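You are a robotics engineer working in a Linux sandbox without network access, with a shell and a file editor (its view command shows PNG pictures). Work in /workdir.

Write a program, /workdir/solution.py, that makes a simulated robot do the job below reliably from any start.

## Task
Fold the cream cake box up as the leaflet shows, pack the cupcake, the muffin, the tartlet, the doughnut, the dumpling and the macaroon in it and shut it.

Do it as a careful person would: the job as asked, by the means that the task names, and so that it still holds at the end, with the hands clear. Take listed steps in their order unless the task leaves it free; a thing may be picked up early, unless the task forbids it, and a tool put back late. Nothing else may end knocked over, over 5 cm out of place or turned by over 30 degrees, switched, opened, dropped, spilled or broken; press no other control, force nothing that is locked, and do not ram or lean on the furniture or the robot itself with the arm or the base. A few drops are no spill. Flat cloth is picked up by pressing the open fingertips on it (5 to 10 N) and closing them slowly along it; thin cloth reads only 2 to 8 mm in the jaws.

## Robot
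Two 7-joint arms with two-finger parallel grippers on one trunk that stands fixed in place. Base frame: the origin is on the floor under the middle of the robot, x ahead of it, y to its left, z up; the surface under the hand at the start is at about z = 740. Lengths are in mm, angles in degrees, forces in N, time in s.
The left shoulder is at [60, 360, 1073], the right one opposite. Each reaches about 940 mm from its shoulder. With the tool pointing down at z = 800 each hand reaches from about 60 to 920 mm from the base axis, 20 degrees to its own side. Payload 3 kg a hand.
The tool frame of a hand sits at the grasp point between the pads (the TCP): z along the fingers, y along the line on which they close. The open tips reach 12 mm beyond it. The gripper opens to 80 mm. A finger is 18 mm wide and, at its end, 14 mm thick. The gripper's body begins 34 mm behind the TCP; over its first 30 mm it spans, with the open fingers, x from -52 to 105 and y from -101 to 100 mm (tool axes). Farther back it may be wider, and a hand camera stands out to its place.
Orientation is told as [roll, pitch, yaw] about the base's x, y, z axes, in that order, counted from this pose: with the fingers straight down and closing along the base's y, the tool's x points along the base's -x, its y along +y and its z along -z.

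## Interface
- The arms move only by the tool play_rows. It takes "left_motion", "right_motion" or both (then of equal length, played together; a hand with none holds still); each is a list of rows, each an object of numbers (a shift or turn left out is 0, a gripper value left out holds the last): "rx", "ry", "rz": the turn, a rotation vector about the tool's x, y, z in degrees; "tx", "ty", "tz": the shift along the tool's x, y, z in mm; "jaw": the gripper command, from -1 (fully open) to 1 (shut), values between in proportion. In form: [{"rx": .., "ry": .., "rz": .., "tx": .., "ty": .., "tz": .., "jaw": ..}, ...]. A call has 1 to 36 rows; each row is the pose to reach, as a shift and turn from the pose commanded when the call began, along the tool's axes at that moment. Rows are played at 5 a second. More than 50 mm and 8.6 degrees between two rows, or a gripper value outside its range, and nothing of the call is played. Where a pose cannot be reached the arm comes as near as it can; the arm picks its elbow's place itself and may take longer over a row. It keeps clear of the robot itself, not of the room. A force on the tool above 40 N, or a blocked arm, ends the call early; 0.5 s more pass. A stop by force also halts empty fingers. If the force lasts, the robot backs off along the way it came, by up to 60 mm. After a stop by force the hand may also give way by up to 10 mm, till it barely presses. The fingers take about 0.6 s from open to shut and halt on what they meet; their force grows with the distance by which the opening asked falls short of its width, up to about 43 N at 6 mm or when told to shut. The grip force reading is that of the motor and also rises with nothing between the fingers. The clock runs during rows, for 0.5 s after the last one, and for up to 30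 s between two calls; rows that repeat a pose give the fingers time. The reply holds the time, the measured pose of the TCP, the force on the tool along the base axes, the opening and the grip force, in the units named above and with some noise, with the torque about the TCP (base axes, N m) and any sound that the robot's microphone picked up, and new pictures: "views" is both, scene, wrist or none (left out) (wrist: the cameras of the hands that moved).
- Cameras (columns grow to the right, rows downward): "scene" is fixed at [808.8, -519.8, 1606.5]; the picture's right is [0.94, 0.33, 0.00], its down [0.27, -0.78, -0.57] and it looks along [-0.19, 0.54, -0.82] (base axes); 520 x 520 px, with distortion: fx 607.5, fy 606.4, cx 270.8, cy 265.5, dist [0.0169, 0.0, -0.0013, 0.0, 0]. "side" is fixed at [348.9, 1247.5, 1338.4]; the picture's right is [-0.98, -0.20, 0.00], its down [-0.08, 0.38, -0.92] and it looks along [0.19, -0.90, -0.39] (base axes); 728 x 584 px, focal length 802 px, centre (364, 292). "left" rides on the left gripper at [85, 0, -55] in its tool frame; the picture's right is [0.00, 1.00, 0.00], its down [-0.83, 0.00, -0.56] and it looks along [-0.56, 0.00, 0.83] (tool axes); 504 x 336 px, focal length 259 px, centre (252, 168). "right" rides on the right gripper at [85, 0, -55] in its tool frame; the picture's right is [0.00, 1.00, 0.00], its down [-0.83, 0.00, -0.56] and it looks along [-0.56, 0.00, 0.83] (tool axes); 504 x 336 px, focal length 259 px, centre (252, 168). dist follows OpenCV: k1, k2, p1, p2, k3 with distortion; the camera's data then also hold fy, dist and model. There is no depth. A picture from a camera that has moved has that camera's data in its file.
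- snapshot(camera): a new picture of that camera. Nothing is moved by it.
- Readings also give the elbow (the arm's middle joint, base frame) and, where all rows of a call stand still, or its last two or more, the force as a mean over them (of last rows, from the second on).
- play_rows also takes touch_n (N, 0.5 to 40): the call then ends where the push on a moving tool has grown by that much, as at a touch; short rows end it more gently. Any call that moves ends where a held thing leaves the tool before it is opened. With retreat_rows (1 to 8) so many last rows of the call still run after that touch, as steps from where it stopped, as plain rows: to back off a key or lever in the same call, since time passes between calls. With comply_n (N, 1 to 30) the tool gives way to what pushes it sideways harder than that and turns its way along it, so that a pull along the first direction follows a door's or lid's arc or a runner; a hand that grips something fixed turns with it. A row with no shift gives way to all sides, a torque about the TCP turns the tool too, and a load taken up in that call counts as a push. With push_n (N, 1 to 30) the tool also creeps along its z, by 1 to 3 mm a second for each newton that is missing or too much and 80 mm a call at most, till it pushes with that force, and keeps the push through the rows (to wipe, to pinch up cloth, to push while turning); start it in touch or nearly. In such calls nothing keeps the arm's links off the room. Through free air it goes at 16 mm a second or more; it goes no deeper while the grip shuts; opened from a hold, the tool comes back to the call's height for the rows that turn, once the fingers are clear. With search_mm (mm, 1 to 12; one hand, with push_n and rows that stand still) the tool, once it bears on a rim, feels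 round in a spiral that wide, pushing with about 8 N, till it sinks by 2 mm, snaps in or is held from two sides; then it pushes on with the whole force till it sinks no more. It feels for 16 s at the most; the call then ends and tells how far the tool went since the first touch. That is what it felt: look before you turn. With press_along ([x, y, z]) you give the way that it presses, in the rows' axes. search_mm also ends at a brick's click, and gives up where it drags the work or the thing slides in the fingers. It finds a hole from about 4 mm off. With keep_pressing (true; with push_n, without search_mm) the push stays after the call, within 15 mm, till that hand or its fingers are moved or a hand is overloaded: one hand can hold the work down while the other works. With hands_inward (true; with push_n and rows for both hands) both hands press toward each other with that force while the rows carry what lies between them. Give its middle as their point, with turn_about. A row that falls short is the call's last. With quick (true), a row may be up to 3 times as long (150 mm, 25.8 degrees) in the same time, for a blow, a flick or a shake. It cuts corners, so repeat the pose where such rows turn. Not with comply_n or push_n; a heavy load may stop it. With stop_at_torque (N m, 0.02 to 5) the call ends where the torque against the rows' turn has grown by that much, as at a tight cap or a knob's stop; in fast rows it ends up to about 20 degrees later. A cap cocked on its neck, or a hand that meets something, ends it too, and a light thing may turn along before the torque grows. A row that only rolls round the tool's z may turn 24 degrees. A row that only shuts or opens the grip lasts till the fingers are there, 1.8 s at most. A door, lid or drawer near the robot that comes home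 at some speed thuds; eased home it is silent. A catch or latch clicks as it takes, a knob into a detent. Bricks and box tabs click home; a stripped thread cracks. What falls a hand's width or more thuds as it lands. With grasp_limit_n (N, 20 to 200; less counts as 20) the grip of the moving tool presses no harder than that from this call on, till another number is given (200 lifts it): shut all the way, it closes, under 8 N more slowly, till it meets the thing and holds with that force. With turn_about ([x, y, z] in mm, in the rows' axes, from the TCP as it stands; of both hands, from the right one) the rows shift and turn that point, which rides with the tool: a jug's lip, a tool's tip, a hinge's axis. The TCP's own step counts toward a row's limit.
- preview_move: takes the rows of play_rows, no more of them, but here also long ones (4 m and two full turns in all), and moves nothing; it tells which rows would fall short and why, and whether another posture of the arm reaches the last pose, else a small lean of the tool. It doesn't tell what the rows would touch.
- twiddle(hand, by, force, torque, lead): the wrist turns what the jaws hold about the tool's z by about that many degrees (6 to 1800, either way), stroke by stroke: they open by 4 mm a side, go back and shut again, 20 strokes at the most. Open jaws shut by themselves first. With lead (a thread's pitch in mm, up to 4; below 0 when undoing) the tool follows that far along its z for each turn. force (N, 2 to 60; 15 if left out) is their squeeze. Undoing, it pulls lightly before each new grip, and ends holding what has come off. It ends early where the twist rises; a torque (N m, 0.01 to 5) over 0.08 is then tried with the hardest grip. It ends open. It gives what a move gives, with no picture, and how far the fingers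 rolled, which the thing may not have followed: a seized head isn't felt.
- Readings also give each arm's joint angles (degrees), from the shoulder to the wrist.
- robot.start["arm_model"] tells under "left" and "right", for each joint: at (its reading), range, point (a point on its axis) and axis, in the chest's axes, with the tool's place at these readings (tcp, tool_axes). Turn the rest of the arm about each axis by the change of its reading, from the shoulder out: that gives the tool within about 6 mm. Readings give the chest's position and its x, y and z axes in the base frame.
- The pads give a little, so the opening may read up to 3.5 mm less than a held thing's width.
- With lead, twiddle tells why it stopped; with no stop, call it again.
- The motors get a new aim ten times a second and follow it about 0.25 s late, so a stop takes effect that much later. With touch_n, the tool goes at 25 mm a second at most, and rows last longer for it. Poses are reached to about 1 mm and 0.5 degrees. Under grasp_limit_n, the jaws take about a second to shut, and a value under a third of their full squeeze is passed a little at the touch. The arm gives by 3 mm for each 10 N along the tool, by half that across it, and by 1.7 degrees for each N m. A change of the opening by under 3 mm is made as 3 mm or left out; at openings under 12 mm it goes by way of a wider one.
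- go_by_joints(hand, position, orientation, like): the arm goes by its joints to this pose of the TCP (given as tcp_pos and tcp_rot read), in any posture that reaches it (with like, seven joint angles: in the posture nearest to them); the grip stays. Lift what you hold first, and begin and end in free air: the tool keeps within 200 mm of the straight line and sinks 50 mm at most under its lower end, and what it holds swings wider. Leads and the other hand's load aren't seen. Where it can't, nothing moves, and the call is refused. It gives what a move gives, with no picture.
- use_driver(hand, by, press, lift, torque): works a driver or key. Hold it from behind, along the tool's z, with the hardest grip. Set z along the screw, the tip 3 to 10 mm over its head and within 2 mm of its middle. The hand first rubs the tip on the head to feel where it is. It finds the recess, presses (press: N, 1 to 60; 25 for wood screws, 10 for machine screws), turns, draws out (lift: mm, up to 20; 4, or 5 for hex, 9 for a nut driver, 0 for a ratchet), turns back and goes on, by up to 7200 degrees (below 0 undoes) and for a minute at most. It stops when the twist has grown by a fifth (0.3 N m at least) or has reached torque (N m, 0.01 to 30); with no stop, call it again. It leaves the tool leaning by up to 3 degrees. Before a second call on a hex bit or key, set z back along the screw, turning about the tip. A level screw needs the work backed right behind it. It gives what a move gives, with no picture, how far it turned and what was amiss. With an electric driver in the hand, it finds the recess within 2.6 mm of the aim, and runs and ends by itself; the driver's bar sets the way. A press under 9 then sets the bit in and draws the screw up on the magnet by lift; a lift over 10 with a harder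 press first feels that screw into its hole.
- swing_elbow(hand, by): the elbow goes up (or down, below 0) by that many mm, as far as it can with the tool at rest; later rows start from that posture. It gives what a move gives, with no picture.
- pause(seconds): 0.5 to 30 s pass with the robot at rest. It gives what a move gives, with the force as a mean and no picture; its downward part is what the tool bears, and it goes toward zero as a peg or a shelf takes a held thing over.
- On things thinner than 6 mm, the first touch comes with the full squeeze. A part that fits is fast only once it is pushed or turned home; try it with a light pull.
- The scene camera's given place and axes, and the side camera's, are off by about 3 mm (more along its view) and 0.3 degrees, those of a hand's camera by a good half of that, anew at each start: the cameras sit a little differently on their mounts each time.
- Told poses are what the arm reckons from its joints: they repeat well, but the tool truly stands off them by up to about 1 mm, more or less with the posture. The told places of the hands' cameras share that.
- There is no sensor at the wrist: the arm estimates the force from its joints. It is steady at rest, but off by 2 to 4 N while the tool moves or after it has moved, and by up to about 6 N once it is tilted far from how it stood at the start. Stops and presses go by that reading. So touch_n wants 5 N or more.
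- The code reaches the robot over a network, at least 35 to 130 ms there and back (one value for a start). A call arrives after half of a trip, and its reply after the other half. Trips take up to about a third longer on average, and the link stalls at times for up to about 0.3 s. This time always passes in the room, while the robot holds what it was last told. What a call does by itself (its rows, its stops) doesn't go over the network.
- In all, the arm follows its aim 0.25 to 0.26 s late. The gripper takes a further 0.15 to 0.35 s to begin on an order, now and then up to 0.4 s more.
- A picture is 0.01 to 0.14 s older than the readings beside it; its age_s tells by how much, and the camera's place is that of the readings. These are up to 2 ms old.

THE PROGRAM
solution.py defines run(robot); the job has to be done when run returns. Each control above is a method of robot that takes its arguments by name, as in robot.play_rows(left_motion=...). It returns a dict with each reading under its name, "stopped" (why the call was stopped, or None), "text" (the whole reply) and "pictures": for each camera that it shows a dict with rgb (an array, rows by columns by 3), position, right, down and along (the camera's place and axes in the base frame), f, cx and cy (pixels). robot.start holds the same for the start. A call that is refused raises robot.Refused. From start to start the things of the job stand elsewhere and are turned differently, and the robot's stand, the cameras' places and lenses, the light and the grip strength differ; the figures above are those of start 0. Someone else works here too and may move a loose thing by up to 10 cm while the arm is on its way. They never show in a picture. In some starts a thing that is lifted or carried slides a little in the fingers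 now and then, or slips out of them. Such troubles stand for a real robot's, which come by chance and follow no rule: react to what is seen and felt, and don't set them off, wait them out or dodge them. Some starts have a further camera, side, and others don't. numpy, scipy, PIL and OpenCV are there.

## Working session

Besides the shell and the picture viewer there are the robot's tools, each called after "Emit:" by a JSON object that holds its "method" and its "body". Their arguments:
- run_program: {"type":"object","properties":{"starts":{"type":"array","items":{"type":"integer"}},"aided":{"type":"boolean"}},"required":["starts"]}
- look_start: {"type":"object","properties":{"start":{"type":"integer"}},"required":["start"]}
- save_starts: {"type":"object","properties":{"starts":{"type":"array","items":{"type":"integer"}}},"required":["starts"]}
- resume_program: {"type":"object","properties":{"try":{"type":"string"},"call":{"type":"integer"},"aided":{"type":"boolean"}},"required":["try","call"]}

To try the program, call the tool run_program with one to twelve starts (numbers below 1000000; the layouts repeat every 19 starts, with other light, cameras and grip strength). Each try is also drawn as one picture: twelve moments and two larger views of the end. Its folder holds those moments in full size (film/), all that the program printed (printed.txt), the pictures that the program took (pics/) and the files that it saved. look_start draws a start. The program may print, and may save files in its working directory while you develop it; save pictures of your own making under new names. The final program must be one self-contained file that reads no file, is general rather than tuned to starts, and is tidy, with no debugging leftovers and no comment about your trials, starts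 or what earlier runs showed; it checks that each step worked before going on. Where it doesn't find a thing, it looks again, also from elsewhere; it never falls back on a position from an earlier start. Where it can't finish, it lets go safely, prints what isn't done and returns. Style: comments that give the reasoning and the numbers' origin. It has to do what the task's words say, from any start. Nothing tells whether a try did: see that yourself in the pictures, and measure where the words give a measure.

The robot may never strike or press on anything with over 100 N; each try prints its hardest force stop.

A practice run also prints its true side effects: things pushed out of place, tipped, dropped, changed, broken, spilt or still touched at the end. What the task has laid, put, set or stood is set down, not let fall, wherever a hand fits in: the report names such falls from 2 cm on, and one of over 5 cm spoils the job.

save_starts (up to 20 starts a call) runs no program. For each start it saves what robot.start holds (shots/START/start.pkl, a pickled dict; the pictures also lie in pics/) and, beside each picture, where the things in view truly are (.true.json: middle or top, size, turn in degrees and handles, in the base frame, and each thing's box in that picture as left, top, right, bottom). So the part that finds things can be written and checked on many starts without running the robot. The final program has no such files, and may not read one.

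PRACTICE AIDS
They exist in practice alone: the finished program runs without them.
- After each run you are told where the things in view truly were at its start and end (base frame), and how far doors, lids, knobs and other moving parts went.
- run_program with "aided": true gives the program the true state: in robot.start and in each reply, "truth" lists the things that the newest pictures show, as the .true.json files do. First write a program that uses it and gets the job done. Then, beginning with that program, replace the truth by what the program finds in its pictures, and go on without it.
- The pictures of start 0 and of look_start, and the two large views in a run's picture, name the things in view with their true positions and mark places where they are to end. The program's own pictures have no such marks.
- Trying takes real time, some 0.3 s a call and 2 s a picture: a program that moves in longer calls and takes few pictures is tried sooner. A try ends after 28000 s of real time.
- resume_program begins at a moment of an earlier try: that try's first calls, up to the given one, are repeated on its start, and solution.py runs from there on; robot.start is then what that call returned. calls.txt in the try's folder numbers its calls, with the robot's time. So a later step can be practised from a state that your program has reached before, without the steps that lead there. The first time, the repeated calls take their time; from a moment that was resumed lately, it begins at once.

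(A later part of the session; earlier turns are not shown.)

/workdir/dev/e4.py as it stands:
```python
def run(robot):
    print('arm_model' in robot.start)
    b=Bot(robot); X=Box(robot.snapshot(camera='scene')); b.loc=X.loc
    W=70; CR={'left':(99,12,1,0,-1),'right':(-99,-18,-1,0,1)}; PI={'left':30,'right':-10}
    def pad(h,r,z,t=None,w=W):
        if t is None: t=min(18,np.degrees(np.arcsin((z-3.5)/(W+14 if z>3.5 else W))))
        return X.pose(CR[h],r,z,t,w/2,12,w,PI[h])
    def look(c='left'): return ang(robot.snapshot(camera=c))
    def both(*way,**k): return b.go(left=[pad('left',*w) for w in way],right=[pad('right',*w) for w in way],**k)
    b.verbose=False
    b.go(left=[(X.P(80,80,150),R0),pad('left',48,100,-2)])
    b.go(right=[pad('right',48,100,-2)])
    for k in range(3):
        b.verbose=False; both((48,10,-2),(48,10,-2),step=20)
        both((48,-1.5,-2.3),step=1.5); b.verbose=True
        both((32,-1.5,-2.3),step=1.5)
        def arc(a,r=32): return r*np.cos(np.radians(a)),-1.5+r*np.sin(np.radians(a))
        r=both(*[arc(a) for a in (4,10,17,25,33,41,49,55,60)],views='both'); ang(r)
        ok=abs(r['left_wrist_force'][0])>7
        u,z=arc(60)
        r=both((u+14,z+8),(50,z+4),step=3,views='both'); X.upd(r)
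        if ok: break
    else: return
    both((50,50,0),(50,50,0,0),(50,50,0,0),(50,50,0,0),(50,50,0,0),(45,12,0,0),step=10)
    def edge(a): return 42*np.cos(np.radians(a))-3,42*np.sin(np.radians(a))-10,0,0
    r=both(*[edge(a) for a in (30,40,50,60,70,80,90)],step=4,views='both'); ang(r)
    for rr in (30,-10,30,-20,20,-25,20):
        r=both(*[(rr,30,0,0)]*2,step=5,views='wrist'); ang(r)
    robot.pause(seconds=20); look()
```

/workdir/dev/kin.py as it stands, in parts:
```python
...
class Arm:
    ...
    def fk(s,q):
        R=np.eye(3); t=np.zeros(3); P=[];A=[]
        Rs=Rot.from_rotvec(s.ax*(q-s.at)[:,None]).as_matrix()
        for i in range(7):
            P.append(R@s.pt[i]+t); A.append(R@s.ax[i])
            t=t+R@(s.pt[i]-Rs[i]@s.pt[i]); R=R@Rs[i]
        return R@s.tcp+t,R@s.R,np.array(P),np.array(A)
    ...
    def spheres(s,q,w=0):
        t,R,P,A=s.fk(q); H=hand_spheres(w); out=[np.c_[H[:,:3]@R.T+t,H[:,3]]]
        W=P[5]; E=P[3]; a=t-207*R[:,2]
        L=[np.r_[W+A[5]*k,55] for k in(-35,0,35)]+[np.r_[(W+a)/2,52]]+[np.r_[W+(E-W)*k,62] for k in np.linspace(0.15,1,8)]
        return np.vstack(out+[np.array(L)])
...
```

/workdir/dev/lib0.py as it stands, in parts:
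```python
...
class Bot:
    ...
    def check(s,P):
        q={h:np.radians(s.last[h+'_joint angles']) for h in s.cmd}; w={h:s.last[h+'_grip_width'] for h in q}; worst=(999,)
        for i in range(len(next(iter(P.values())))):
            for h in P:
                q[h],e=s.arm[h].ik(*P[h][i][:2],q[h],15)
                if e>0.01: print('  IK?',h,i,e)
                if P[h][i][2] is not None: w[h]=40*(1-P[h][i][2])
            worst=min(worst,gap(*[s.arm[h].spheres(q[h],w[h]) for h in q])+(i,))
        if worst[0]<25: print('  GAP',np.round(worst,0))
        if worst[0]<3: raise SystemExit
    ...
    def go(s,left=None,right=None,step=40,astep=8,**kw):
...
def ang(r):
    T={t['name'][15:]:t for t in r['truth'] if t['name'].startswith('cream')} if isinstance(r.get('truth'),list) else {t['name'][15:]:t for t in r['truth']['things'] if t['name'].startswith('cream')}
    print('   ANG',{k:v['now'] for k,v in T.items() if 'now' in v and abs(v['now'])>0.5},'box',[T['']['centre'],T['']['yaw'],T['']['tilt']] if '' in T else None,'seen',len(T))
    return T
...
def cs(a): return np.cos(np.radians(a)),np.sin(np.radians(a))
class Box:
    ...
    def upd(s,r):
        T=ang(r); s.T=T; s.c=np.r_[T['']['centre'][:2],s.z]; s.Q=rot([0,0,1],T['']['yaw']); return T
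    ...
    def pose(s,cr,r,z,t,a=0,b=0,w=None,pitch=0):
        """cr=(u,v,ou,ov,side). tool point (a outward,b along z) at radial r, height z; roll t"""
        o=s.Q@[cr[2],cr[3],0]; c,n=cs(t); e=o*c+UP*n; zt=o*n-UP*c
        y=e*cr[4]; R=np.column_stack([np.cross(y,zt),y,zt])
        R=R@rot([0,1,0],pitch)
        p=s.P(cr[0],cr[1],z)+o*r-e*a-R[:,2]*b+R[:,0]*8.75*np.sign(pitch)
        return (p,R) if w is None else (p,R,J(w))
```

Emit:
{"method": "resume_program", "body": {"try": "runs/007_start4", "call": 1, "aided": true}}

```text
start 4: the program ran to its end; ended at 19 s after 6 calls; force stops 0; side effects: order box is still touched; order box right side is still touched; order box left side is still touched; picture: runs/017_start4/film.png
truly, at the start (base frame, mm): cream cake box middle [584.0, 150.0, 741.0], turned 0.0 degrees; cupcake middle [466.0, -120.0, 754.0], turned 124.0 degrees; cream cake box inside top [584.0, 152.0, 743.0], turned 0.0 degrees; muffin middle [565.0, -83.0, 755.0], turned 15.0 degrees; tartlet middle [477.0, -211.0, 752.0], turned -88.0 degrees; doughnut middle [648.0, -83.0, 754.0], turned 21.0 degrees; dumpling middle [593.0, -291.0, 755.0], turned -113.0 degrees; macaroon middle [612.0, -189.0, 755.0], turned -29.0 degrees; cream cake box left side middle [463.0, 151.0, 741.0], turned to 0.0 degrees (shut 90.0, open 0.0); cream cake box back wall middle [584.0, 249.0, 741.0], turned to -0.0 degrees (shut 90.0, open 0.0); cream cake box left back ear middle [464.0, 249.0, 741.0], turned to 0.0 degrees (shut 90.0, open 0.0); cream cake box front wall middle [583.0, 52.0, 741.0], turned to -0.0 degrees (shut 90.0, open 0.0); cream cake box left front ear middle [463.0, 51.0, 741.0], turned to -0.0 degrees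 (shut 90.0, open 0.0); cream cake box wall top middle [583.0, 27.0, 741.0], turned to -0.0 degrees (shut 90.0, open 0.0); cream cake box right side middle [704.0, 150.0, 741.0], turned to 0.0 degrees (shut 90.0, open 0.0); cream cake box inner wall middle [583.0, 3.0, 741.0], turned to 0.0 degrees (shut 90.0, open 0.0)
truly, at the end (base frame, mm): cream cake box middle [583.0, 152.0, 741.0], turned 0.0 degrees; cupcake middle [466.0, -120.0, 754.0], turned 124.0 degrees; cream cake box inside top [583.0, 154.0, 743.0], turned 0.0 degrees; muffin middle [565.0, -83.0, 755.0], turned 15.0 degrees; tartlet middle [477.0, -211.0, 752.0], turned -88.0 degrees; doughnut middle [648.0, -83.0, 754.0], turned 21.0 degrees; dumpling middle [593.0, -291.0, 755.0], turned -113.0 degrees; macaroon middle [612.0, -189.0, 755.0], turned -29.0 degrees; cream cake box left side middle [463.0, 152.0, 741.0], turned to -0.0 degrees (shut 90.0, open 0.0); cream cake box right side middle [704.0, 153.0, 743.0], turned to 3.6 degrees (shut 90.0, open 0.0); cream cake box right back ear middle [703.0, 250.0, 743.0], turned to 0.0 degrees (shut 90.0, open 0.0); cream cake box left front ear middle [463.0, 52.0, 742.0], turned to 0.0 degrees (shut 90.0, open 0.0); cream cake box left back ear middle [463.0, 250.0, 742.0], turned to 0.0 degrees (shut 90.0, open 0.0); cream cake box right front ear middle [704.0, 52.0, 743.0], turned to 0.0 degrees (shut 90.0, open 0.0); cream cake box front wall middle [584.0, 54.0, 742.0], turned to 0.0 degrees (shut 90.0, open 0.0); cream cake box back wall middle [583.0, 251.0, 741.0], turned to 0.0 degrees (shut 90.0, open 0.0)
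truly, parts that move: cream cake box left side turns from 90 (shut) to 0 (open) degrees: 0 at the start, 0 to 0 on the way, -0 at the end; cream cake box back wall turns from 90 (shut) to 0 (open) degrees: -0 at the start, -0 to -0 on the way, 0 at the end; cream cake box left back ear turns from 90 (shut) to 0 (open) degrees: 0 at the start, 0 to 0 on the way, 0 at the end; cream cake box front wall turns from 90 (shut) to 0 (open) degrees: -0 at the start, -0 to -0 on the way, 0 at the end; cream cake box left front ear turns from 90 (shut) to 0 (open) degrees: -0 at the start, -0 to -0 on the way, 0 at the end; cream cake box wall top turns from 90 (shut) to 0 (open) degrees: -0 at the start, -0 to -0 on the way, -0 at the end; cream cake box right side turns from 90 (shut) to 0 (open) degrees: 0 at the start, 0 to 3.6 on the way, 3.6 at the end; cream cake box inner wall turns from 90 (shut) to 0 (open) degrees: 0 at the start, 0 to 0 on the way, 0 at the end
True
   ANG {} box [[584.0, 150.0, 741.0], 0.0, 0] seen 10
  GAP [24. 30.  6. 10.]
l 18.7 [104.2  14.6  18.9] e [7.6 4.2 4.2] 1.2 F [19.9, -0.9, 0.1] w 73.9
r 18.7 [-106.2  -10.1   14.7] e [-9.6  1.4  1.5] 0.8 F [-22.7, -5.1, 8.4] w 72.3
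  GAP [-16.  45.  43.   8.]
```

```bash
cd /workdir && head -c 1500 runs/017_start4/printed.txt
```

```text
True
   ANG {} box [[584.0, 150.0, 741.0], 0.0, 0] seen 10
  GAP [24. 30.  6. 10.]
l 18.7 [104.2  14.6  18.9] e [7.6 4.2 4.2] 1.2 F [19.9, -0.9, 0.1] w 73.9
r 18.7 [-106.2  -10.1   14.7] e [-9.6  1.4  1.5] 0.8 F [-22.7, -5.1, 8.4] w 72.3
  GAP [-16.  45.  43.   8.]
```

```bash
cd /workdir && cat > dev/t.py <<'EOF'
exec(open('dev/kin.py').read()); exec(open('dev/lib0.py').read())
st=pickle.load(open('shots/4/start.pkl','rb'))
for h in('left','right'):
    print(st['arm_model'][h])
A=Arm(st,'left'); B=Arm(st,'right')
ql=np.radians([16.9, 36.3, -5.7, 101.1, 47.1, 48.4, 69.2]); qr=np.radians([28.5, 32.5, 21.5, 112.6, -12.5, 28.5, -33.6])
print(np.round(A.fk(ql)[2]),np.round(A.fk(ql)[0])); print(np.round(B.fk(qr)[2]),np.round(B.fk(qr)[0]))
print(np.round(A.spheres(ql)[40:]),np.round(B.spheres(qr)[40:]))
EOF
python dev/t.py
```

```text
{'at': [15.75, -3.32, 5.59, 126.77, 0.34, 56.48, 21.12], 'range': [[-164.0, 164.0], [-99.0, 99.0], [-164.0, 164.0], [6.0, 174.0], [-164.0, 164.0], [-33.0, 179.0], [-209.0, 119.0]], 'point': [[60.0, 360.0, 0.0], [60.0, 360.0, 0.0], [42.4, 365.0, 315.5], [119.1, 335.0, 320.2], [460.2, 202.7, 177.3], [460.2, 202.7, 177.3], [542.4, 171.0, 70.3]], 'axis': [[0.0, 0.0, -1.0], [0.2714, 0.9625, 0.0], [0.0557, -0.0157, -0.9983], [0.3636, 0.9315, 0.0056], [-0.7782, 0.3004, 0.5515], [0.3605, 0.9327, 0.0007], [-0.001, -0.0003, 1.0]], 'slides': [False, False, False, False, False, False, False], 'tcp': [542.5, 171.1, -29.7], 'tool_axes': [[-1.0, 0.0002, -0.001], [0.0002, 1.0, 0.0003], [0.001, 0.0003, -1.0]]}
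{'at': [6.84, -23.08, 7.31, 143.01, 3.28, 59.93, 11.92], 'range': [[-164.0, 164.0], [-99.0, 99.0], [-164.0, 164.0], [6.0, 174.0], [-164.0, 164.0], [-33.0, 179.0], [-209.0, 119.0]], 'point': [[60.0, -360.0, 0.0], [60.0, -360.0, 0.0], [-63.0, -374.8, 290.7], [10.5, -355.4, 322.8], [375.1, -273.6, 201.7], [375.1, -273.6, 201.7], [461.2, -255.4, 94.7]], 'axis': [[0.0, 0.0, 1.0], [-0.1191, 0.9929, 0.0], [-0.3892, -0.0467, 0.92], [-0.2344, 0.9709, -0.0499], [0.8469, 0.1787, -0.5009], [-0.2067, 0.9784, -0.0003], [0.0003, -0.0003, -1.0]], 'slides': [False, False, False, False, False, False, False], 'tcp': [461.3, -255.4, -5.3], 'tool_axes': [[-1.0, -0.0001, -0.0003], [-0.0001, 1.0, -0.0003], [0.0003, -0.0003, -1.0]]}
[[  60.  360. 1073.]
 [  60.  360. 1073.]
 [ 239.  306. 1328.]
 [ 305.  294. 1279.]
 [ 621.  239. 1053.]
 [ 621.  239. 1053.]
 [ 700.  212.  942.]] [696. 162. 856.]
[[  60. -360. 1073.]
 [  60. -360. 1073.]
 [ 209. -279. 1340.]
 [ 252. -221. 1298.]
 [ 417.   29. 1045.]
 [ 417.   29. 1045.]
 [ 469.  120.  954.]] [473. 138. 856.]
[[ 701.  227.  968.   46.]
 [ 701.  241.  992.   46.]
 [ 702.  255. 1016.   46.]
 [ 703.  269. 1039.   46.]
 [ 704.  283. 1063.   46.]
 [ 635.  211. 1069.   55.]
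 [ 621.  239. 1053.   55.]
 [ 608.  267. 1037.   55.]
 [ 662.  253. 1044.   52.]
 [ 574.  247. 1087.   62.]
 [ 535.  254. 1115.   62.]
 [ 497.  261. 1142.   62.]
 [ 459.  267. 1169.   62.]
 [ 420.  274. 1197.   62.]
 [ 382.  281. 1224.   62.]
 [ 343.  288. 1252.   62.]
 [ 305.  294. 1279.   62.]] [[ 468.  115.  984.   46.]
 [ 467.  110. 1011.   46.]
 [ 466.  105. 1038.   46.]
 [ 465.  101. 1065.   46.]
 [ 464.   96. 1092.   46.]
 [ 446.   10. 1043.   55.]
 [ 417.   29. 1045.   55.]
 [ 388.   48. 1047.   55.]
 [ 441.   65. 1052.   52.]
 [ 392.   -8. 1083.   62.]
 [ 372.  -39. 1114.   62.]
 [ 352.  -69. 1144.   62.]
 [ 332. -100. 1175.   62.]
 [ 312. -130. 1206.   62.]
 [ 292. -161. 1237.   62.]
 [ 272. -191. 1268.   62.]
 [ 252. -221. 1298.   62.]]
```

```bash
cd /workdir && sed -i 's/gap(\*\[s.arm\[h\].spheres(q\[h\],w\[h\]) for h in q\])/gap(*[s.arm[h].spheres(q[h],w[h])[:43] for h in q])/' dev/lib0.py && sed -i "s/PI={'left':30,'right':-10}/PI={'left':32,'right':-16}/; /arm_model/d" dev/e4.py && cat dev/kin.py dev/lib0.py dev/e4.py > solution.py
```

```text
(no output)
```

Emit:
{"method": "resume_program", "body": {"try": "runs/007_start4", "call": 1, "aided": true}}

```text
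start 4: the program ran to its end; ended at 19 s after 6 calls; force stops 0; side effects: order box is still touched; order box right side is still touched; order box left side is still touched; picture: runs/018_start4/film.png
truly, at the start (base frame, mm): cream cake box middle [584.0, 150.0, 741.0], turned 0.0 degrees; cupcake middle [466.0, -120.0, 754.0], turned 124.0 degrees; cream cake box inside top [584.0, 152.0, 743.0], turned 0.0 degrees; muffin middle [565.0, -83.0, 755.0], turned 15.0 degrees; tartlet middle [477.0, -211.0, 752.0], turned -88.0 degrees; doughnut middle [648.0, -83.0, 754.0], turned 21.0 degrees; dumpling middle [593.0, -291.0, 755.0], turned -113.0 degrees; macaroon middle [612.0, -189.0, 755.0], turned -29.0 degrees; cream cake box left side middle [463.0, 151.0, 741.0], turned to 0.0 degrees (shut 90.0, open 0.0); cream cake box back wall middle [584.0, 249.0, 741.0], turned to -0.0 degrees (shut 90.0, open 0.0); cream cake box left back ear middle [464.0, 249.0, 741.0], turned to 0.0 degrees (shut 90.0, open 0.0); cream cake box front wall middle [583.0, 52.0, 741.0], turned to -0.0 degrees (shut 90.0, open 0.0); cream cake box left front ear middle [463.0, 51.0, 741.0], turned to -0.0 degrees (shut 90.0, open 0.0); cream cake box wall top middle [583.0, 27.0, 741.0], turned to -0.0 degrees (shut 90.0, open 0.0); cream cake box right side middle [704.0, 150.0, 741.0], turned to 0.0 degrees (shut 90.0, open 0.0); cream cake box inner wall middle [583.0, 3.0, 741.0], turned to 0.0 degrees (shut 90.0, open 0.0)
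truly, at the end (base frame, mm): cream cake box middle [584.0, 153.0, 741.0], turned 0.0 degrees; cupcake middle [466.0, -120.0, 754.0], turned 124.0 degrees; cream cake box inside top [584.0, 155.0, 743.0], turned 0.0 degrees; muffin middle [565.0, -83.0, 755.0], turned 15.0 degrees; tartlet middle [477.0, -211.0, 752.0], turned -88.0 degrees; doughnut middle [648.0, -83.0, 754.0], turned 21.0 degrees; dumpling middle [593.0, -291.0, 755.0], turned -113.0 degrees; macaroon middle [612.0, -189.0, 755.0], turned -29.0 degrees; cream cake box right side middle [704.0, 154.0, 742.0], turned to 2.5 degrees (shut 90.0, open 0.0); cream cake box left side middle [463.0, 153.0, 741.0], turned to -0.0 degrees (shut 90.0, open 0.0); cream cake box left front ear middle [464.0, 52.0, 742.0], turned to 0.0 degrees (shut 90.0, open 0.0); cream cake box right back ear middle [703.0, 252.0, 742.0], turned to 0.0 degrees (shut 90.0, open 0.0); cream cake box right front ear middle [705.0, 54.0, 742.0], turned to 0.0 degrees (shut 90.0, open 0.0); cream cake box left back ear middle [463.0, 250.0, 742.0], turned to 0.0 degrees (shut 90.0, open 0.0); cream cake box front wall middle [584.0, 55.0, 742.0], turned to 0.0 degrees (shut 90.0, open 0.0); cream cake box back wall middle [583.0, 252.0, 742.0], turned to 0.0 degrees (shut 90.0, open 0.0)
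truly, parts that move: cream cake box left side turns from 90 (shut) to 0 (open) degrees: 0 at the start, 0 to 0 on the way, -0 at the end; cream cake box back wall turns from 90 (shut) to 0 (open) degrees: -0 at the start, -0 to -0 on the way, 0 at the end; cream cake box left back ear turns from 90 (shut) to 0 (open) degrees: 0 at the start, 0 to 0 on the way, 0 at the end; cream cake box front wall turns from 90 (shut) to 0 (open) degrees: -0 at the start, -0 to -0 on the way, 0 at the end; cream cake box left front ear turns from 90 (shut) to 0 (open) degrees: -0 at the start, -0 to -0 on the way, 0 at the end; cream cake box wall top turns from 90 (shut) to 0 (open) degrees: -0 at the start, -0 to -0 on the way, -0 at the end; cream cake box right side turns from 90 (shut) to 0 (open) degrees: 0 at the start, 0 to 2.5 on the way, 2.5 at the end; cream cake box inner wall turns from 90 (shut) to 0 (open) degrees: 0 at the start, 0 to 0 on the way, 0 at the end
   ANG {} box [[584.0, 150.0, 741.0], 0.0, 0] seen 10
l 18.7 [104.5  15.6  18.1] e [7.9 4.7 3.4] 1.2 F [18.7, -0.2, 0.1] w 73.6
r 18.7 [-105.8  -11.6   15.2] e [-9.2  1.3  1.4] 0.9 F [-24.5, -7.0, 9.4] w 71.9
  GAP [-4. 34. 39.  8.]
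```

```bash
cd /workdir && head -c 1800 runs/018_start4/printed.txt
```

```text
   ANG {} box [[584.0, 150.0, 741.0], 0.0, 0] seen 10
l 18.7 [104.5  15.6  18.1] e [7.9 4.7 3.4] 1.2 F [18.7, -0.2, 0.1] w 73.6
r 18.7 [-105.8  -11.6   15.2] e [-9.2  1.3  1.4] 0.9 F [-24.5, -7.0, 9.4] w 71.9
  GAP [-4. 34. 39.  8.]
```

```bash
cd /workdir && python - <<'EOF'
s=open('dev/e4.py').read()
s=s.replace("def arc(a,r=32): return r*np.cos(np.radians(a)),-1.5+r*np.sin(np.radians(a))","def arc(a,r=42): return r*np.cos(np.radians(a))-10,-2.5+r*np.sin(np.radians(a))")
s=s.replace("(4,10,17,25,33,41,49,55,60)","(4,9,15,21,27,33,37,40)").replace("arc(60)","arc(40)").replace("(u+14,z+8),(50,z+4)","(u+14,z-3),(50,z-8)")
s=s.replace("(45,12,0,0)","(45,4,0,0)").replace("(30,40,50,60","(20,30,40,50,60").replace("np.radians(a))-3,","np.radians(a))-5,")
open('dev/e4.py','w').write(s)
EOF
cat dev/kin.py dev/lib0.py dev/e4.py > solution.py
```

```text
(no output)
```

Emit:
{"method": "resume_program", "body": {"try": "runs/007_start4", "call": 1, "aided": true}}

```text
start 4: the program ran to its end; ended at 46 s after 18 calls; force stops 0; side effects: none; picture: runs/019_start4/film.png
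truly, at the start (base frame, mm): cream cake box middle [584.0, 150.0, 741.0], turned 0.0 degrees; cupcake middle [466.0, -120.0, 754.0], turned 124.0 degrees; cream cake box inside top [584.0, 152.0, 743.0], turned 0.0 degrees; muffin middle [565.0, -83.0, 755.0], turned 15.0 degrees; tartlet middle [477.0, -211.0, 752.0], turned -88.0 degrees; doughnut middle [648.0, -83.0, 754.0], turned 21.0 degrees; dumpling middle [593.0, -291.0, 755.0], turned -113.0 degrees; macaroon middle [612.0, -189.0, 755.0], turned -29.0 degrees; cream cake box left side middle [463.0, 151.0, 741.0], turned to 0.0 degrees (shut 90.0, open 0.0); cream cake box back wall middle [584.0, 249.0, 741.0], turned to -0.0 degrees (shut 90.0, open 0.0); cream cake box left back ear middle [464.0, 249.0, 741.0], turned to 0.0 degrees (shut 90.0, open 0.0); cream cake box front wall middle [583.0, 52.0, 741.0], turned to -0.0 degrees (shut 90.0, open 0.0); cream cake box left front ear middle [463.0, 51.0, 741.0], turned to -0.0 degrees (shut 90.0, open 0.0); cream cake box wall top middle [583.0, 27.0, 741.0], turned to -0.0 degrees (shut 90.0, open 0.0); cream cake box right side middle [704.0, 150.0, 741.0], turned to 0.0 degrees (shut 90.0, open 0.0); cream cake box inner wall middle [583.0, 3.0, 741.0], turned to 0.0 degrees (shut 90.0, open 0.0)
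truly, at the end (base frame, mm): cream cake box middle [591.0, 154.0, 742.0], turned 2.0 degrees; cupcake middle [466.0, -120.0, 754.0], turned 124.0 degrees; cream cake box inside top [591.0, 155.0, 743.0], turned 2.0 degrees; muffin middle [565.0, -83.0, 755.0], turned 15.0 degrees; tartlet middle [477.0, -211.0, 752.0], turned -88.0 degrees; doughnut middle [648.0, -83.0, 754.0], turned 21.0 degrees; dumpling middle [593.0, -291.0, 755.0], turned -113.0 degrees; macaroon middle [612.0, -189.0, 755.0], turned -29.0 degrees; cream cake box right side middle [707.0, 157.0, 755.0], turned to 38.2 degrees (shut 90.0, open 0.0); cream cake box left side middle [472.0, 150.0, 749.0], turned to 20.9 degrees (shut 90.0, open 0.0); cream cake box right back ear middle [703.0, 255.0, 755.0], turned to 0.0 degrees (shut 90.0, open 0.0); cream cake box left front ear middle [475.0, 49.0, 749.0], turned to 0.0 degrees (shut 90.0, open 0.0); cream cake box right front ear middle [710.0, 57.0, 755.0], turned to -0.0 degrees (shut 90.0, open 0.0); cream cake box left back ear middle [469.0, 247.0, 749.0], turned to 0.0 degrees (shut 90.0, open 0.0); cream cake box front wall middle [594.0, 55.0, 742.0], turned to 0.1 degrees (shut 90.0, open 0.0); cream cake box back wall middle [588.0, 252.0, 742.0], turned to 0.0 degrees (shut 90.0, open 0.0)
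truly, parts that move: cream cake box left side turns from 90 (shut) to 0 (open) degrees: 0 at the start, 0 to 45.6 on the way, 20.9 at the end; cream cake box back wall turns from 90 (shut) to 0 (open) degrees: -0 at the start, -0.2 to -0 on the way, 0 at the end; cream cake box left back ear turns from 90 (shut) to 0 (open) degrees: 0 at the start, 0 to 0 on the way, 0 at the end; cream cake box front wall turns from 90 (shut) to 0 (open) degrees: -0 at the start, -0 to 0.2 on the way, 0.1 at the end; cream cake box left front ear turns from 90 (shut) to 0 (open) degrees: -0 at the start, -0 to -0 on the way, 0 at the end; cream cake box wall top turns from 90 (shut) to 0 (open) degrees: -0 at the start, -0 to -0 on the way, -0 at the end; cream cake box right side turns from 90 (shut) to 0 (open) degrees: 0 at the start, 0 to 79.5 on the way, 38.2 at the end; cream cake box inner wall turns from 90 (shut) to 0 (open) degrees: 0 at the start, 0 to 0 on the way, 0 at the end
   ANG {} box [[584.0, 150.0, 741.0], 0.0, 0] seen 10
l 18.7 [104.3  15.4  19. ] e [7.7 4.5 4.3] 1.2 F [18.4, 0.0, 0.5] w 73.9
r 18.7 [-105.8  -11.7   15.2] e [-9.2  1.2  1.4] 0.9 F [-22.5, -6.8, 9.4] w 71.9
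  GAP [ 5. 34. 39.  7.]
l 20.9 [83.6 12.1 29.4] e [ 0.   1.2 -0.7] 0.4 F [-2.2, -0.4, 1.2] w 70.3
r 20.9 [-83.5 -12.9  28.9] e [ 0.3 -0.  -0.4] 0.2 F [-2.2, -2.1, -0.2] w 70.0
   ANG {'left side': 7.7, 'right side': 12.6} box [[595.0, 154.0, 741.0], 2.0, 0] seen 10
  GAP [10. 34. 39.  0.]
l 23.5 [112.   12.2  25.4] e [-0.1  1.3 -0.3] 0.3 F [-2.9, -1.7, 0.8] w 70.3
r 23.5 [-112.3  -13.    24.4] e [-0.  -0.1 -0.5] 0.2 F [1.1, -1.3, 0.5] w 70.0
   ANG {'left side': 7.7, 'right side': 12.6} box [[593.0, 153.0, 742.0], 2.0, 0] seen 10
l 30.3 [104.3  14.1  20.5] e [7.5 3.4 5.8] 1.2 F [16.4, -1.4, 4.8] w 73.6
r 30.3 [-104.6  -11.9   15.3] e [-8.   0.8  1.5] 0.8 F [-20.5, -7.0, 11.1] w 71.9
  GAP [ 5. 34. 39.  7.]
l 32.5 [88.1 14.1 34.5] e [4.5 3.4 4.4] 0.5 F [5.1, 1.2, 7.1] w 71.9
r 32.5 [-89.1 -11.8  30. ] e [-5.3  0.9  0.7] 0.6 F [-14.0, -3.9, 5.6] w 71.9
   ANG {'left side': 45.6, 'right side': 60.9} box [[596.0, 155.0, 741.0], 2.0, 0] seen 10
  GAP [10. 34. 39.  0.]
l 35.1 [112.2  11.7  25.5] e [ 0.   0.8 -0.2] 0.4 F [-2.7, -1.1, 0.0] w 70.3
r 35.1 [-112.   -12.7   25. ] e [0.2 0.2 0.1] 0.1 F [1.2, -2.3, 1.3] w 70.0
   ANG {'right side': 28.4, 'left side': 19.6} box [[592.0, 153.0, 742.0], 2.0, 0] seen 10
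l 41.4 [101.2  13.6  19.3] e [4.5 2.8 4.6] 0.9 F [8.1, -1.1, 5.0] w 71.9
r 41.4 [-102.6  -12.1   15.3] e [-6.   0.6  1.5] 0.6 F [-13.7, -4.0, 9.2] w 71.6
  GAP [ 5. 34. 39.  7.]
l 43.6 [84.6 12.6 29.9] e [ 1.   1.7 -0.2] 0.6 F [0.4, -0.1, -0.6] w 71.0
r 43.6 [-85.1 -12.3  28.3] e [-1.3  0.5 -1. ] 0.4 F [-5.4, -0.4, 1.4] w 70.6
   ANG {'left side': 44.9, 'right side': 79.5} box [[601.0, 154.0, 742.0], 2.0, 0] seen 10
  GAP [10. 34. 39.  0.]
l 46.2 [112.   11.1  25.7] e [-0.2  0.2 -0. ] 0.4 F [-2.9, -2.0, -0.3] w 70.3
r 46.2 [-111.7  -12.8   25.2] e [0.5 0.1 0.3] 0.1 F [-0.1, -0.6, -0.5] w 70.0
   ANG {'right side': 38.2, 'left side': 20.9} box [[591.0, 154.0, 742.0], 2.0, 0] seen 10
```

```bash
cd /workdir && head -c 1500 runs/019_start4/printed.txt
```

```text
   ANG {} box [[584.0, 150.0, 741.0], 0.0, 0] seen 10
l 18.7 [104.3  15.4  19. ] e [7.7 4.5 4.3] 1.2 F [18.4, 0.0, 0.5] w 73.9
r 18.7 [-105.8  -11.7   15.2] e [-9.2  1.2  1.4] 0.9 F [-22.5, -6.8, 9.4] w 71.9
  GAP [ 5. 34. 39.  7.]
l 20.9 [83.6 12.1 29.4] e [ 0.   1.2 -0.7] 0.4 F [-2.2, -0.4, 1.2] w 70.3
r 20.9 [-83.5 -12.9  28.9] e [ 0.3 -0.  -0.4] 0.2 F [-2.2, -2.1, -0.2] w 70.0
   ANG {'left side': 7.7, 'right side': 12.6} box [[595.0, 154.0, 741.0], 2.0, 0] seen 10
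  GAP [10. 34. 39.  0.]
l 23.5 [112.   12.2  25.4] e [-0.1  1.3 -0.3] 0.3 F [-2.9, -1.7, 0.8] w 70.3
r 23.5 [-112.3  -13.    24.4] e [-0.  -0.1 -0.5] 0.2 F [1.1, -1.3, 0.5] w 70.0
   ANG {'left side': 7.7, 'right side': 12.6} box [[593.0, 153.0, 742.0], 2.0, 0] seen 10
l 30.3 [104.3  14.1  20.5] e [7.5 3.4 5.8] 1.2 F [16.4, -1.4, 4.8] w 73.6
r 30.3 [-104.6  -11.9   15.3] e [-8.   0.8  1.5] 0.8 F [-20.5, -7.0, 11.1] w 71.9
  GAP [ 5. 34. 39.  7.]
l 32.5 [88.1 14.1 34.5] e [4.5 3.4 4.4] 0.5 F [5.1, 1.2, 7.1] w 71.9
r 32.5 [-89.1 -11.8  30. ] e [-5.3  0.9  0.7] 0.6 F [-14.0, -3.9, 5.6] w 71.9
   ANG {'left side': 45.6, 'right side': 60.9} box [[596.0, 155.0, 741.0], 2.0, 0] seen 10
  GAP [10. 34. 39.  0.]
l 35.1 [112.2  11.7  25.5] e [ 0.   0.8 -0.2] 0.4 F [-2.7, -1.1, 0.0] w 70.3
r 35.1 [-112.   -12.7   25. ] e [0.2 0.2 0.1] 0.1 F [1.2, -2.3, 1.3] w 70.0
   ANG {'right side': 28.4, 'left side': 19.6} box [[592.0, 153.0, 742.0], 2.0, 0] seen 10
l 41.4 [101.2  13.6  19.3] e [4.5 2.8 4.6] 0.9 F [8.1, -1.1, 5.0] w 71
```

```bash
cd /workdir
cat > dev/e5.py <<'EOF'
def run(robot):
    b=Bot(robot); X=Box(robot.snapshot(camera='scene')); b.loc=X.loc
    W=70; CR={'left':(99,12,1,0,-1),'right':(-99,-18,-1,0,1)}; PI={'left':32,'right':-16}
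    def pad(h,r,z,t=None,w=W):
        return X.pose(CR[h],r,z,t,w/2,12,w,PI[h])
    def look(c='left'): return ang(robot.snapshot(camera=c))
    def both(*way,**k): return b.go(left=[pad('left',*w) for w in way],right=[pad('right',*w) for w in way],**k)
    b.verbose=False
    both((50,50,0),(50,50,0,0),(50,50,0,0),(50,50,0,0),(50,50,0,0),(50,50,0,0),(45,8,0,0),step=10)
    b.verbose=True
    def edge(a): return 42*np.cos(np.radians(a))-1,42*np.sin(np.radians(a))-12,0,0
    r=both(*[edge(a) for a in (30,40,50,60,70,80,90,90,90)],step=8,views='both'); ang(r)
    for k in (2,8):
        r=robot.pause(seconds=k); print(r['left_wrist_force'],r['right_wrist_force'])
    look()
    for rr in (30,-10,30,-20,20):
        r=both(*[(rr,28,0,0)]*3,step=8); look()
        if rr<0:
            r=robot.pause(seconds=5); print(r['left_wrist_force'],r['right_wrist_force'])
    robot.pause(seconds=20); look()
EOF
cat dev/kin.py dev/lib0.py dev/e5.py > solution.py
```

```text
(no output)
```

Emit:
{"method": "resume_program", "body": {"try": "runs/019_start4", "call": 18, "aided": true}}

```text
start 4: the program ran to its end; ended at 105 s after 20 calls; force stops 0; side effects: none; picture: runs/020_start4/film.png
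truly, at the start (base frame, mm): cream cake box middle [584.0, 150.0, 741.0], turned 0.0 degrees; cupcake middle [466.0, -120.0, 754.0], turned 124.0 degrees; cream cake box inside top [584.0, 152.0, 743.0], turned 0.0 degrees; muffin middle [565.0, -83.0, 755.0], turned 15.0 degrees; tartlet middle [477.0, -211.0, 752.0], turned -88.0 degrees; doughnut middle [648.0, -83.0, 754.0], turned 21.0 degrees; dumpling middle [593.0, -291.0, 755.0], turned -113.0 degrees; macaroon middle [612.0, -189.0, 755.0], turned -29.0 degrees; cream cake box left side middle [463.0, 151.0, 741.0], turned to 0.0 degrees (shut 90.0, open 0.0); cream cake box back wall middle [584.0, 249.0, 741.0], turned to -0.0 degrees (shut 90.0, open 0.0); cream cake box left back ear middle [464.0, 249.0, 741.0], turned to 0.0 degrees (shut 90.0, open 0.0); cream cake box front wall middle [583.0, 52.0, 741.0], turned to -0.0 degrees (shut 90.0, open 0.0); cream cake box left front ear middle [463.0, 51.0, 741.0], turned to -0.0 degrees (shut 90.0, open 0.0); cream cake box wall top middle [583.0, 27.0, 741.0], turned to -0.0 degrees (shut 90.0, open 0.0); cream cake box right side middle [704.0, 150.0, 741.0], turned to 0.0 degrees (shut 90.0, open 0.0); cream cake box inner wall middle [583.0, 3.0, 741.0], turned to 0.0 degrees (shut 90.0, open 0.0)
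truly, at the end (base frame, mm): cream cake box middle [568.0, 151.0, 742.0], turned 1.0 degrees; cupcake middle [466.0, -120.0, 754.0], turned 124.0 degrees; cream cake box inside top [567.0, 153.0, 743.0], turned 1.0 degrees; muffin middle [565.0, -83.0, 755.0], turned 15.0 degrees; tartlet middle [477.0, -211.0, 752.0], turned -88.0 degrees; doughnut middle [648.0, -83.0, 754.0], turned 21.0 degrees; dumpling middle [593.0, -291.0, 755.0], turned -113.0 degrees; macaroon middle [612.0, -189.0, 755.0], turned -29.0 degrees; cream cake box right side middle [685.0, 153.0, 753.0], turned to 32.7 degrees (shut 90.0, open 0.0); cream cake box left side middle [448.0, 149.0, 747.0], turned to 15.6 degrees (shut 90.0, open 0.0); cream cake box right back ear middle [683.0, 251.0, 753.0], turned to -0.0 degrees (shut 90.0, open 0.0); cream cake box left front ear middle [449.0, 49.0, 747.0], turned to -0.2 degrees (shut 90.0, open 0.0); cream cake box left back ear middle [446.0, 247.0, 747.0], turned to -0.0 degrees (shut 90.0, open 0.0); cream cake box right front ear middle [686.0, 53.0, 753.0], turned to -0.1 degrees (shut 90.0, open 0.0); cream cake box front wall middle [569.0, 53.0, 742.0], turned to -0.0 degrees (shut 90.0, open 0.0); cream cake box wall top middle [569.0, 28.0, 742.0], turned to 0.1 degrees (shut 90.0, open 0.0)
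truly, parts that move: cream cake box left side turns from 90 (shut) to 0 (open) degrees: 0 at the start, 0 to 45.6 on the way, 15.6 at the end; cream cake box back wall turns from 90 (shut) to 0 (open) degrees: -0 at the start, -0.2 to -0 on the way, 0 at the end; cream cake box left back ear turns from 90 (shut) to 0 (open) degrees: 0 at the start, 0 to 0 on the way, -0 at the end; cream cake box front wall turns from 90 (shut) to 0 (open) degrees: -0 at the start, -0 to 0.2 on the way, -0 at the end; cream cake box left front ear turns from 90 (shut) to 0 (open) degrees: -0 at the start, -0.2 to -0 on the way, -0.2 at the end; cream cake box wall top turns from 90 (shut) to 0 (open) degrees: -0 at the start, -0 to 0.1 on the way, 0.1 at the end; cream cake box right side turns from 90 (shut) to 0 (open) degrees: 0 at the start, 0 to 79.5 on the way, 32.7 at the end; cream cake box inner wall turns from 90 (shut) to 0 (open) degrees: 0 at the start, 0 to 0 on the way, 0 at the end
   ANG {'left side': 44.9, 'right side': 79.5} box [[601.0, 154.0, 742.0], 2.0, 0] seen 10
  GAP [21. 34. 39.  0.]
l 50.7 [97.1  9.8 45. ] e [-0.9 -1.2  0.2] 0.5 F [-1.4, -1.5, 0.3] w 0.0
r 50.7 [-96.7 -13.5  44.8] e [ 1.3 -0.6  0.9] 0.4 F [-3.0, -1.1, 0.6] w 0.0
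   ANG {'right side': 32.7, 'left side': 15.6} box [[568.0, 151.0, 742.0], 1.0, 0] seen 10
[-1.5, -1.6, 0.3] [-2.9, -1.1, 0.6]
[-1.5, -1.6, 0.2] [-2.9, -1.2, 0.6]
   ANG {'right side': 32.7, 'left side': 15.6} box [[568.0, 151.0, 742.0], 1.0, 0] seen 10
l 63.7 [128.3  10.   43.7] e [-0.6 -0.9  0.9] 0.5 F [-3.2, -2.0, -0.1] w 0.0
r 63.7 [-127.8  -13.2   42.8] e [ 1.2 -0.3  0.9] 0.4 F [0.9, -2.5, 0.4] w 0.0
   ANG {'left side': 15.6, 'right side': 32.7} box [[568.0, 151.0, 742.0], 1.0, 0] seen 10
l 65.9 [87.9  9.9 43.1] e [-1.1 -1.   0.3] 0.5 F [-1.8, -0.3, 1.2] w 0.0
r 65.9 [-88.  -13.7  42.6] e [ 1.  -0.8  0.7] 0.4 F [-2.0, -2.5, 1.9] w 0.0
   ANG {'right side': 32.7, 'left side': 15.6} box [[568.0, 151.0, 742.0], 1.0, 0] seen 10
[-1.8, -0.1, 1.3] [-2.1, -2.5, 1.9]
l 73.7 [127.8  10.3  43.5] e [-1.1 -0.6  0.7] 0.5 F [-2.7, -1.4, 1.0] w 0.0
r 73.7 [-127.8  -13.4   42.8] e [ 1.2 -0.5  0.9] 0.4 F [2.2, -1.2, 0.3] w 0.0
   ANG {'left side': 15.6, 'right side': 32.7} box [[568.0, 151.0, 742.0], 1.0, 0] seen 10
  GAP [23. 30.  9.  6.]
l 76.2 [78.1 10.1 43.4] e [-0.9 -0.9  0.6] 0.5 F [-1.8, -2.4, 1.3] w 0.0
r 76.2 [-77.7 -13.7  42.4] e [ 1.3 -0.8  0.5] 0.4 F [-2.6, -2.3, 0.2] w 0.0
   ANG {'right side': 32.7, 'left side': 15.6} box [[568.0, 151.0, 742.0], 1.0, 0] seen 10
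[-1.5, -2.4, 1.4] [-2.6, -2.4, 0.3]
  GAP [24. 30.  6.  0.]
l 84.0 [117.7  10.   43.5] e [-1.2 -1.   0.7] 0.5 F [-2.6, -1.4, 0.7] w 0.0
r 84.0 [-117.8  -13.5   42.9] e [ 1.2 -0.6  1. ] 0.4 F [1.6, -1.7, 0.1] w 0.0
   ANG {'right side': 32.7, 'left side': 15.6} box [[568.0, 151.0, 742.0], 1.0, 0] seen 10
   ANG {'right side': 32.7, 'left side': 15.6} box [[568.0, 151.0, 742.0], 1.0, 0] seen 10
```

```bash
cd /workdir && cat > dev/e5.py <<'EOF'
def run(robot):
    b=Bot(robot); X=Box(robot.snapshot(camera='scene')); b.loc=X.loc
    CR={'left':(99,0,1,0,-1),'right':(-99,-10,-1,0,1)}; PI={'left':32,'right':-16}
    def pad(h,r,z,t=0,w=0): return X.pose(CR[h],r,z,t,w/2 if w else -14,12,w,PI[h])
    def look(c='left'): return X.upd(robot.snapshot(camera=c))
    b.verbose=False
    b.go(left=[pad('left',45,45)],right=[pad('right',-25,40,0,60)]*4,step=10)
    b.go(left=[pad('left',45,10)],right=[pad('right',-25,6,0,60)],step=10)
    b.verbose=True
    b.go(right=[pad('right',-25,-5,0,60)],step=1.5); look()
    def edge(a): return 42*np.cos(np.radians(a))-1,42*np.sin(np.radians(a))-12
    r=b.go(left=[pad('left',*edge(a)) for a in (30,40,50,60,70,80,90,90,90)],step=8); ang(robot.snapshot(camera='left'))
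    for k in (2,8):
        r=robot.pause(seconds=k); print(r['left_wrist_force'],r['right_wrist_force'])
    for rr in (30,-10,30,-20,20,-30,20):
        r=b.go(left=[pad('left',rr,25)]*3,step=8); ang(robot.snapshot(camera='left'))
        if rr==-20:
            r=robot.pause(seconds=5); print(r['left_wrist_force'],r['right_wrist_force'])
    robot.pause(seconds=20); look()
EOF
cat dev/kin.py dev/lib0.py dev/e5.py > solution.py
```

```text
(no output)
```

Emit:
{"method": "resume_program", "body": {"try": "runs/020_start4", "call": 22, "aided": true}}

```text
start 4: the program ran to its end; ended at 74 s after 11 calls; force stops 0; side effects: order box is still touched; picture: runs/021_start4/film.png
truly, at the start (base frame, mm): cream cake box middle [584.0, 150.0, 741.0], turned 0.0 degrees; cupcake middle [466.0, -120.0, 754.0], turned 124.0 degrees; cream cake box inside top [584.0, 152.0, 743.0], turned 0.0 degrees; muffin middle [565.0, -83.0, 755.0], turned 15.0 degrees; tartlet middle [477.0, -211.0, 752.0], turned -88.0 degrees; doughnut middle [648.0, -83.0, 754.0], turned 21.0 degrees; dumpling middle [593.0, -291.0, 755.0], turned -113.0 degrees; macaroon middle [612.0, -189.0, 755.0], turned -29.0 degrees; cream cake box left side middle [463.0, 151.0, 741.0], turned to 0.0 degrees (shut 90.0, open 0.0); cream cake box back wall middle [584.0, 249.0, 741.0], turned to -0.0 degrees (shut 90.0, open 0.0); cream cake box left back ear middle [464.0, 249.0, 741.0], turned to 0.0 degrees (shut 90.0, open 0.0); cream cake box front wall middle [583.0, 52.0, 741.0], turned to -0.0 degrees (shut 90.0, open 0.0); cream cake box left front ear middle [463.0, 51.0, 741.0], turned to -0.0 degrees (shut 90.0, open 0.0); cream cake box wall top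 middle [583.0, 27.0, 741.0], turned to -0.0 degrees (shut 90.0, open 0.0); cream cake box right side middle [704.0, 150.0, 741.0], turned to 0.0 degrees (shut 90.0, open 0.0); cream cake box inner wall middle [583.0, 3.0, 741.0], turned to 0.0 degrees (shut 90.0, open 0.0)
truly, at the end (base frame, mm): cream cake box middle [568.0, 152.0, 741.0], turned 1.0 degrees; cupcake middle [466.0, -120.0, 754.0], turned 124.0 degrees; cream cake box inside top [568.0, 153.0, 743.0], turned 1.0 degrees; tartlet middle [477.0, -211.0, 752.0], turned -88.0 degrees; dumpling middle [593.0, -291.0, 755.0], turned -113.0 degrees; macaroon middle [612.0, -189.0, 755.0], turned -29.0 degrees; cream cake box right side middle [680.0, 153.0, 759.0], turned to 52.9 degrees (shut 90.0, open 0.0); cream cake box left side middle [448.0, 150.0, 747.0], turned to 15.6 degrees (shut 90.0, open 0.0); cream cake box front wall middle [569.0, 53.0, 742.0], turned to 0.0 degrees (shut 90.0, open 0.0); cream cake box right front ear middle [681.0, 53.0, 759.0], turned to -0.1 degrees (shut 90.0, open 0.0); cream cake box right back ear middle [678.0, 251.0, 759.0], turned to -0.0 degrees (shut 90.0, open 0.0); cream cake box back wall middle [566.0, 250.0, 741.0], turned to 0.0 degrees (shut 90.0, open 0.0); cream cake box wall top middle [570.0, 28.0, 742.0], turned to 0.1 degrees (shut 90.0, open 0.0); cream cake box left back ear middle [447.0, 247.0, 747.0], turned to -0.0 degrees (shut 90.0, open 0.0); cream cake box lid middle [565.0, 343.0, 741.0], turned to -0.0 degrees (shut 90.0, open 0.0); cream cake box right lid wing middle [676.0, 347.0, 742.0], turned to 0.0 degrees (shut 90.0, open 0.0)
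truly, parts that move: cream cake box left side turns from 90 (shut) to 0 (open) degrees: 0 at the start, 0 to 44.9 on the way, 15.6 at the end; cream cake box back wall turns from 90 (shut) to 0 (open) degrees: -0 at the start, -0.2 to -0 on the way, 0 at the end; cream cake box left back ear turns from 90 (shut) to 0 (open) degrees: 0 at the start, 0 to 0 on the way, -0 at the end; cream cake box front wall turns from 90 (shut) to 0 (open) degrees: -0 at the start, -0 to 0.2 on the way, 0 at the end; cream cake box left front ear turns from 90 (shut) to 0 (open) degrees: -0 at the start, -0.2 to -0 on the way, -0.2 at the end; cream cake box wall top turns from 90 (shut) to 0 (open) degrees: -0 at the start, -0 to 0.1 on the way, 0.1 at the end; cream cake box right side turns from 90 (shut) to 0 (open) degrees: 0 at the start, 0 to 91.5 on the way, 52.9 at the end; cream cake box inner wall turns from 90 (shut) to 0 (open) degrees: 0 at the start, 0 to 0.1 on the way, 0.1 at the end
   ANG {'right side': 32.7, 'left side': 15.6} box [[568.0, 151.0, 742.0], 1.0, 0] seen 12
  GAP [16. 30.  6.  2.]
  GAP [17. 30.  6.  0.]
  GAP [19. 30.  6.  0.]
r 58.7 [-43.5  -4.7  16.5] e [0.5 0.2 7.6] 0.2 F [-3.2, -5.4, 16.2] w 60.1
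   ANG {'right side': 32.7, 'left side': 15.6} box [[568.0, 151.0, 741.0], 1.0, 0] seen 12
  GAP [ 6. 30.  9.  7.]
l 61.3 [112.8  -0.4  45.7] e [0.8 0.7 0.9] 0.2 F [1.9, -0.2, 0.5] w 0.0
   ANG {'right side': 91.3, 'left side': 15.6} box [[568.0, 151.0, 741.0], 1.0, 0] seen 12
[1.7, -0.3, 0.6] [-3.3, -5.3, 16.2]
[1.7, 0.0, 0.8] [-3.3, -5.0, 16.0]
  GAP [ 8. 30.  9.  0.]
l 74.2 [143.   -1.2  40.2] e [ 0.  -0.1  0.4] 0.2 F [-2.5, -1.5, 0.5] w 0.0
   ANG {'right side': 52.9, 'left side': 15.6} box [[568.0, 152.0, 741.0], 1.0, 0] seen 12
  GAP [ 2. 30.  9.  5.]
```

```bash
cd /workdir && cat > dev/e5.py <<'EOF'
def run(robot):
    b=Bot(robot); X=Box(robot.snapshot(camera='scene')); b.loc=X.loc
    CR={'left':(99,25,1,0,-1),'right':(-99,-45,-1,0,1)}; PI={'left':32,'right':-16}
    def pad(h,r,z,t=0,w=0): return X.pose(CR[h],r,z,t,w/2 if w else -14,12,w,PI[h])
    def look(c='left'): return X.upd(robot.snapshot(camera=c))
    b.verbose=False
    b.go(left=[pad('left',45,45)],right=[pad('right',-15,40,0,40)]*4,step=10)
    b.go(left=[pad('left',45,10)],right=[pad('right',-15,6,0,40)],step=10)
    b.verbose=True
    b.go(right=[pad('right',-15,-5,0,40)],step=1.5); look()
    def edge(a): return 42*np.cos(np.radians(a))-1,42*np.sin(np.radians(a))-12
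    def face(a): c,n=cs(a); return 32*c+1.5*n,1.3+32*n-1.5*c
    r=b.go(left=[pad('left',*edge(a)) for a in (30,40,50,60,70,80,90)],step=8); ang(robot.snapshot(camera='left'))
    b.go(left=[pad('left',40,30)],step=8); look()
    for top in (120,150,170):
        aa=range(90,top+1,10)
        r=b.go(left=[pad('left',*face(a)) for a in aa],step=8); ang(robot.snapshot(camera='left'))
        r=robot.pause(seconds=2); print(r['left_wrist_force'],r['right_wrist_force'])
        r=b.go(left=[pad('left',*face(a)) for a in aa[::-1]]+[pad('left',35,30)],step=8); look()
    robot.pause(seconds=30); look()
EOF
cat dev/kin.py dev/lib0.py dev/e5.py > solution.py
```

```text
(no output)
```

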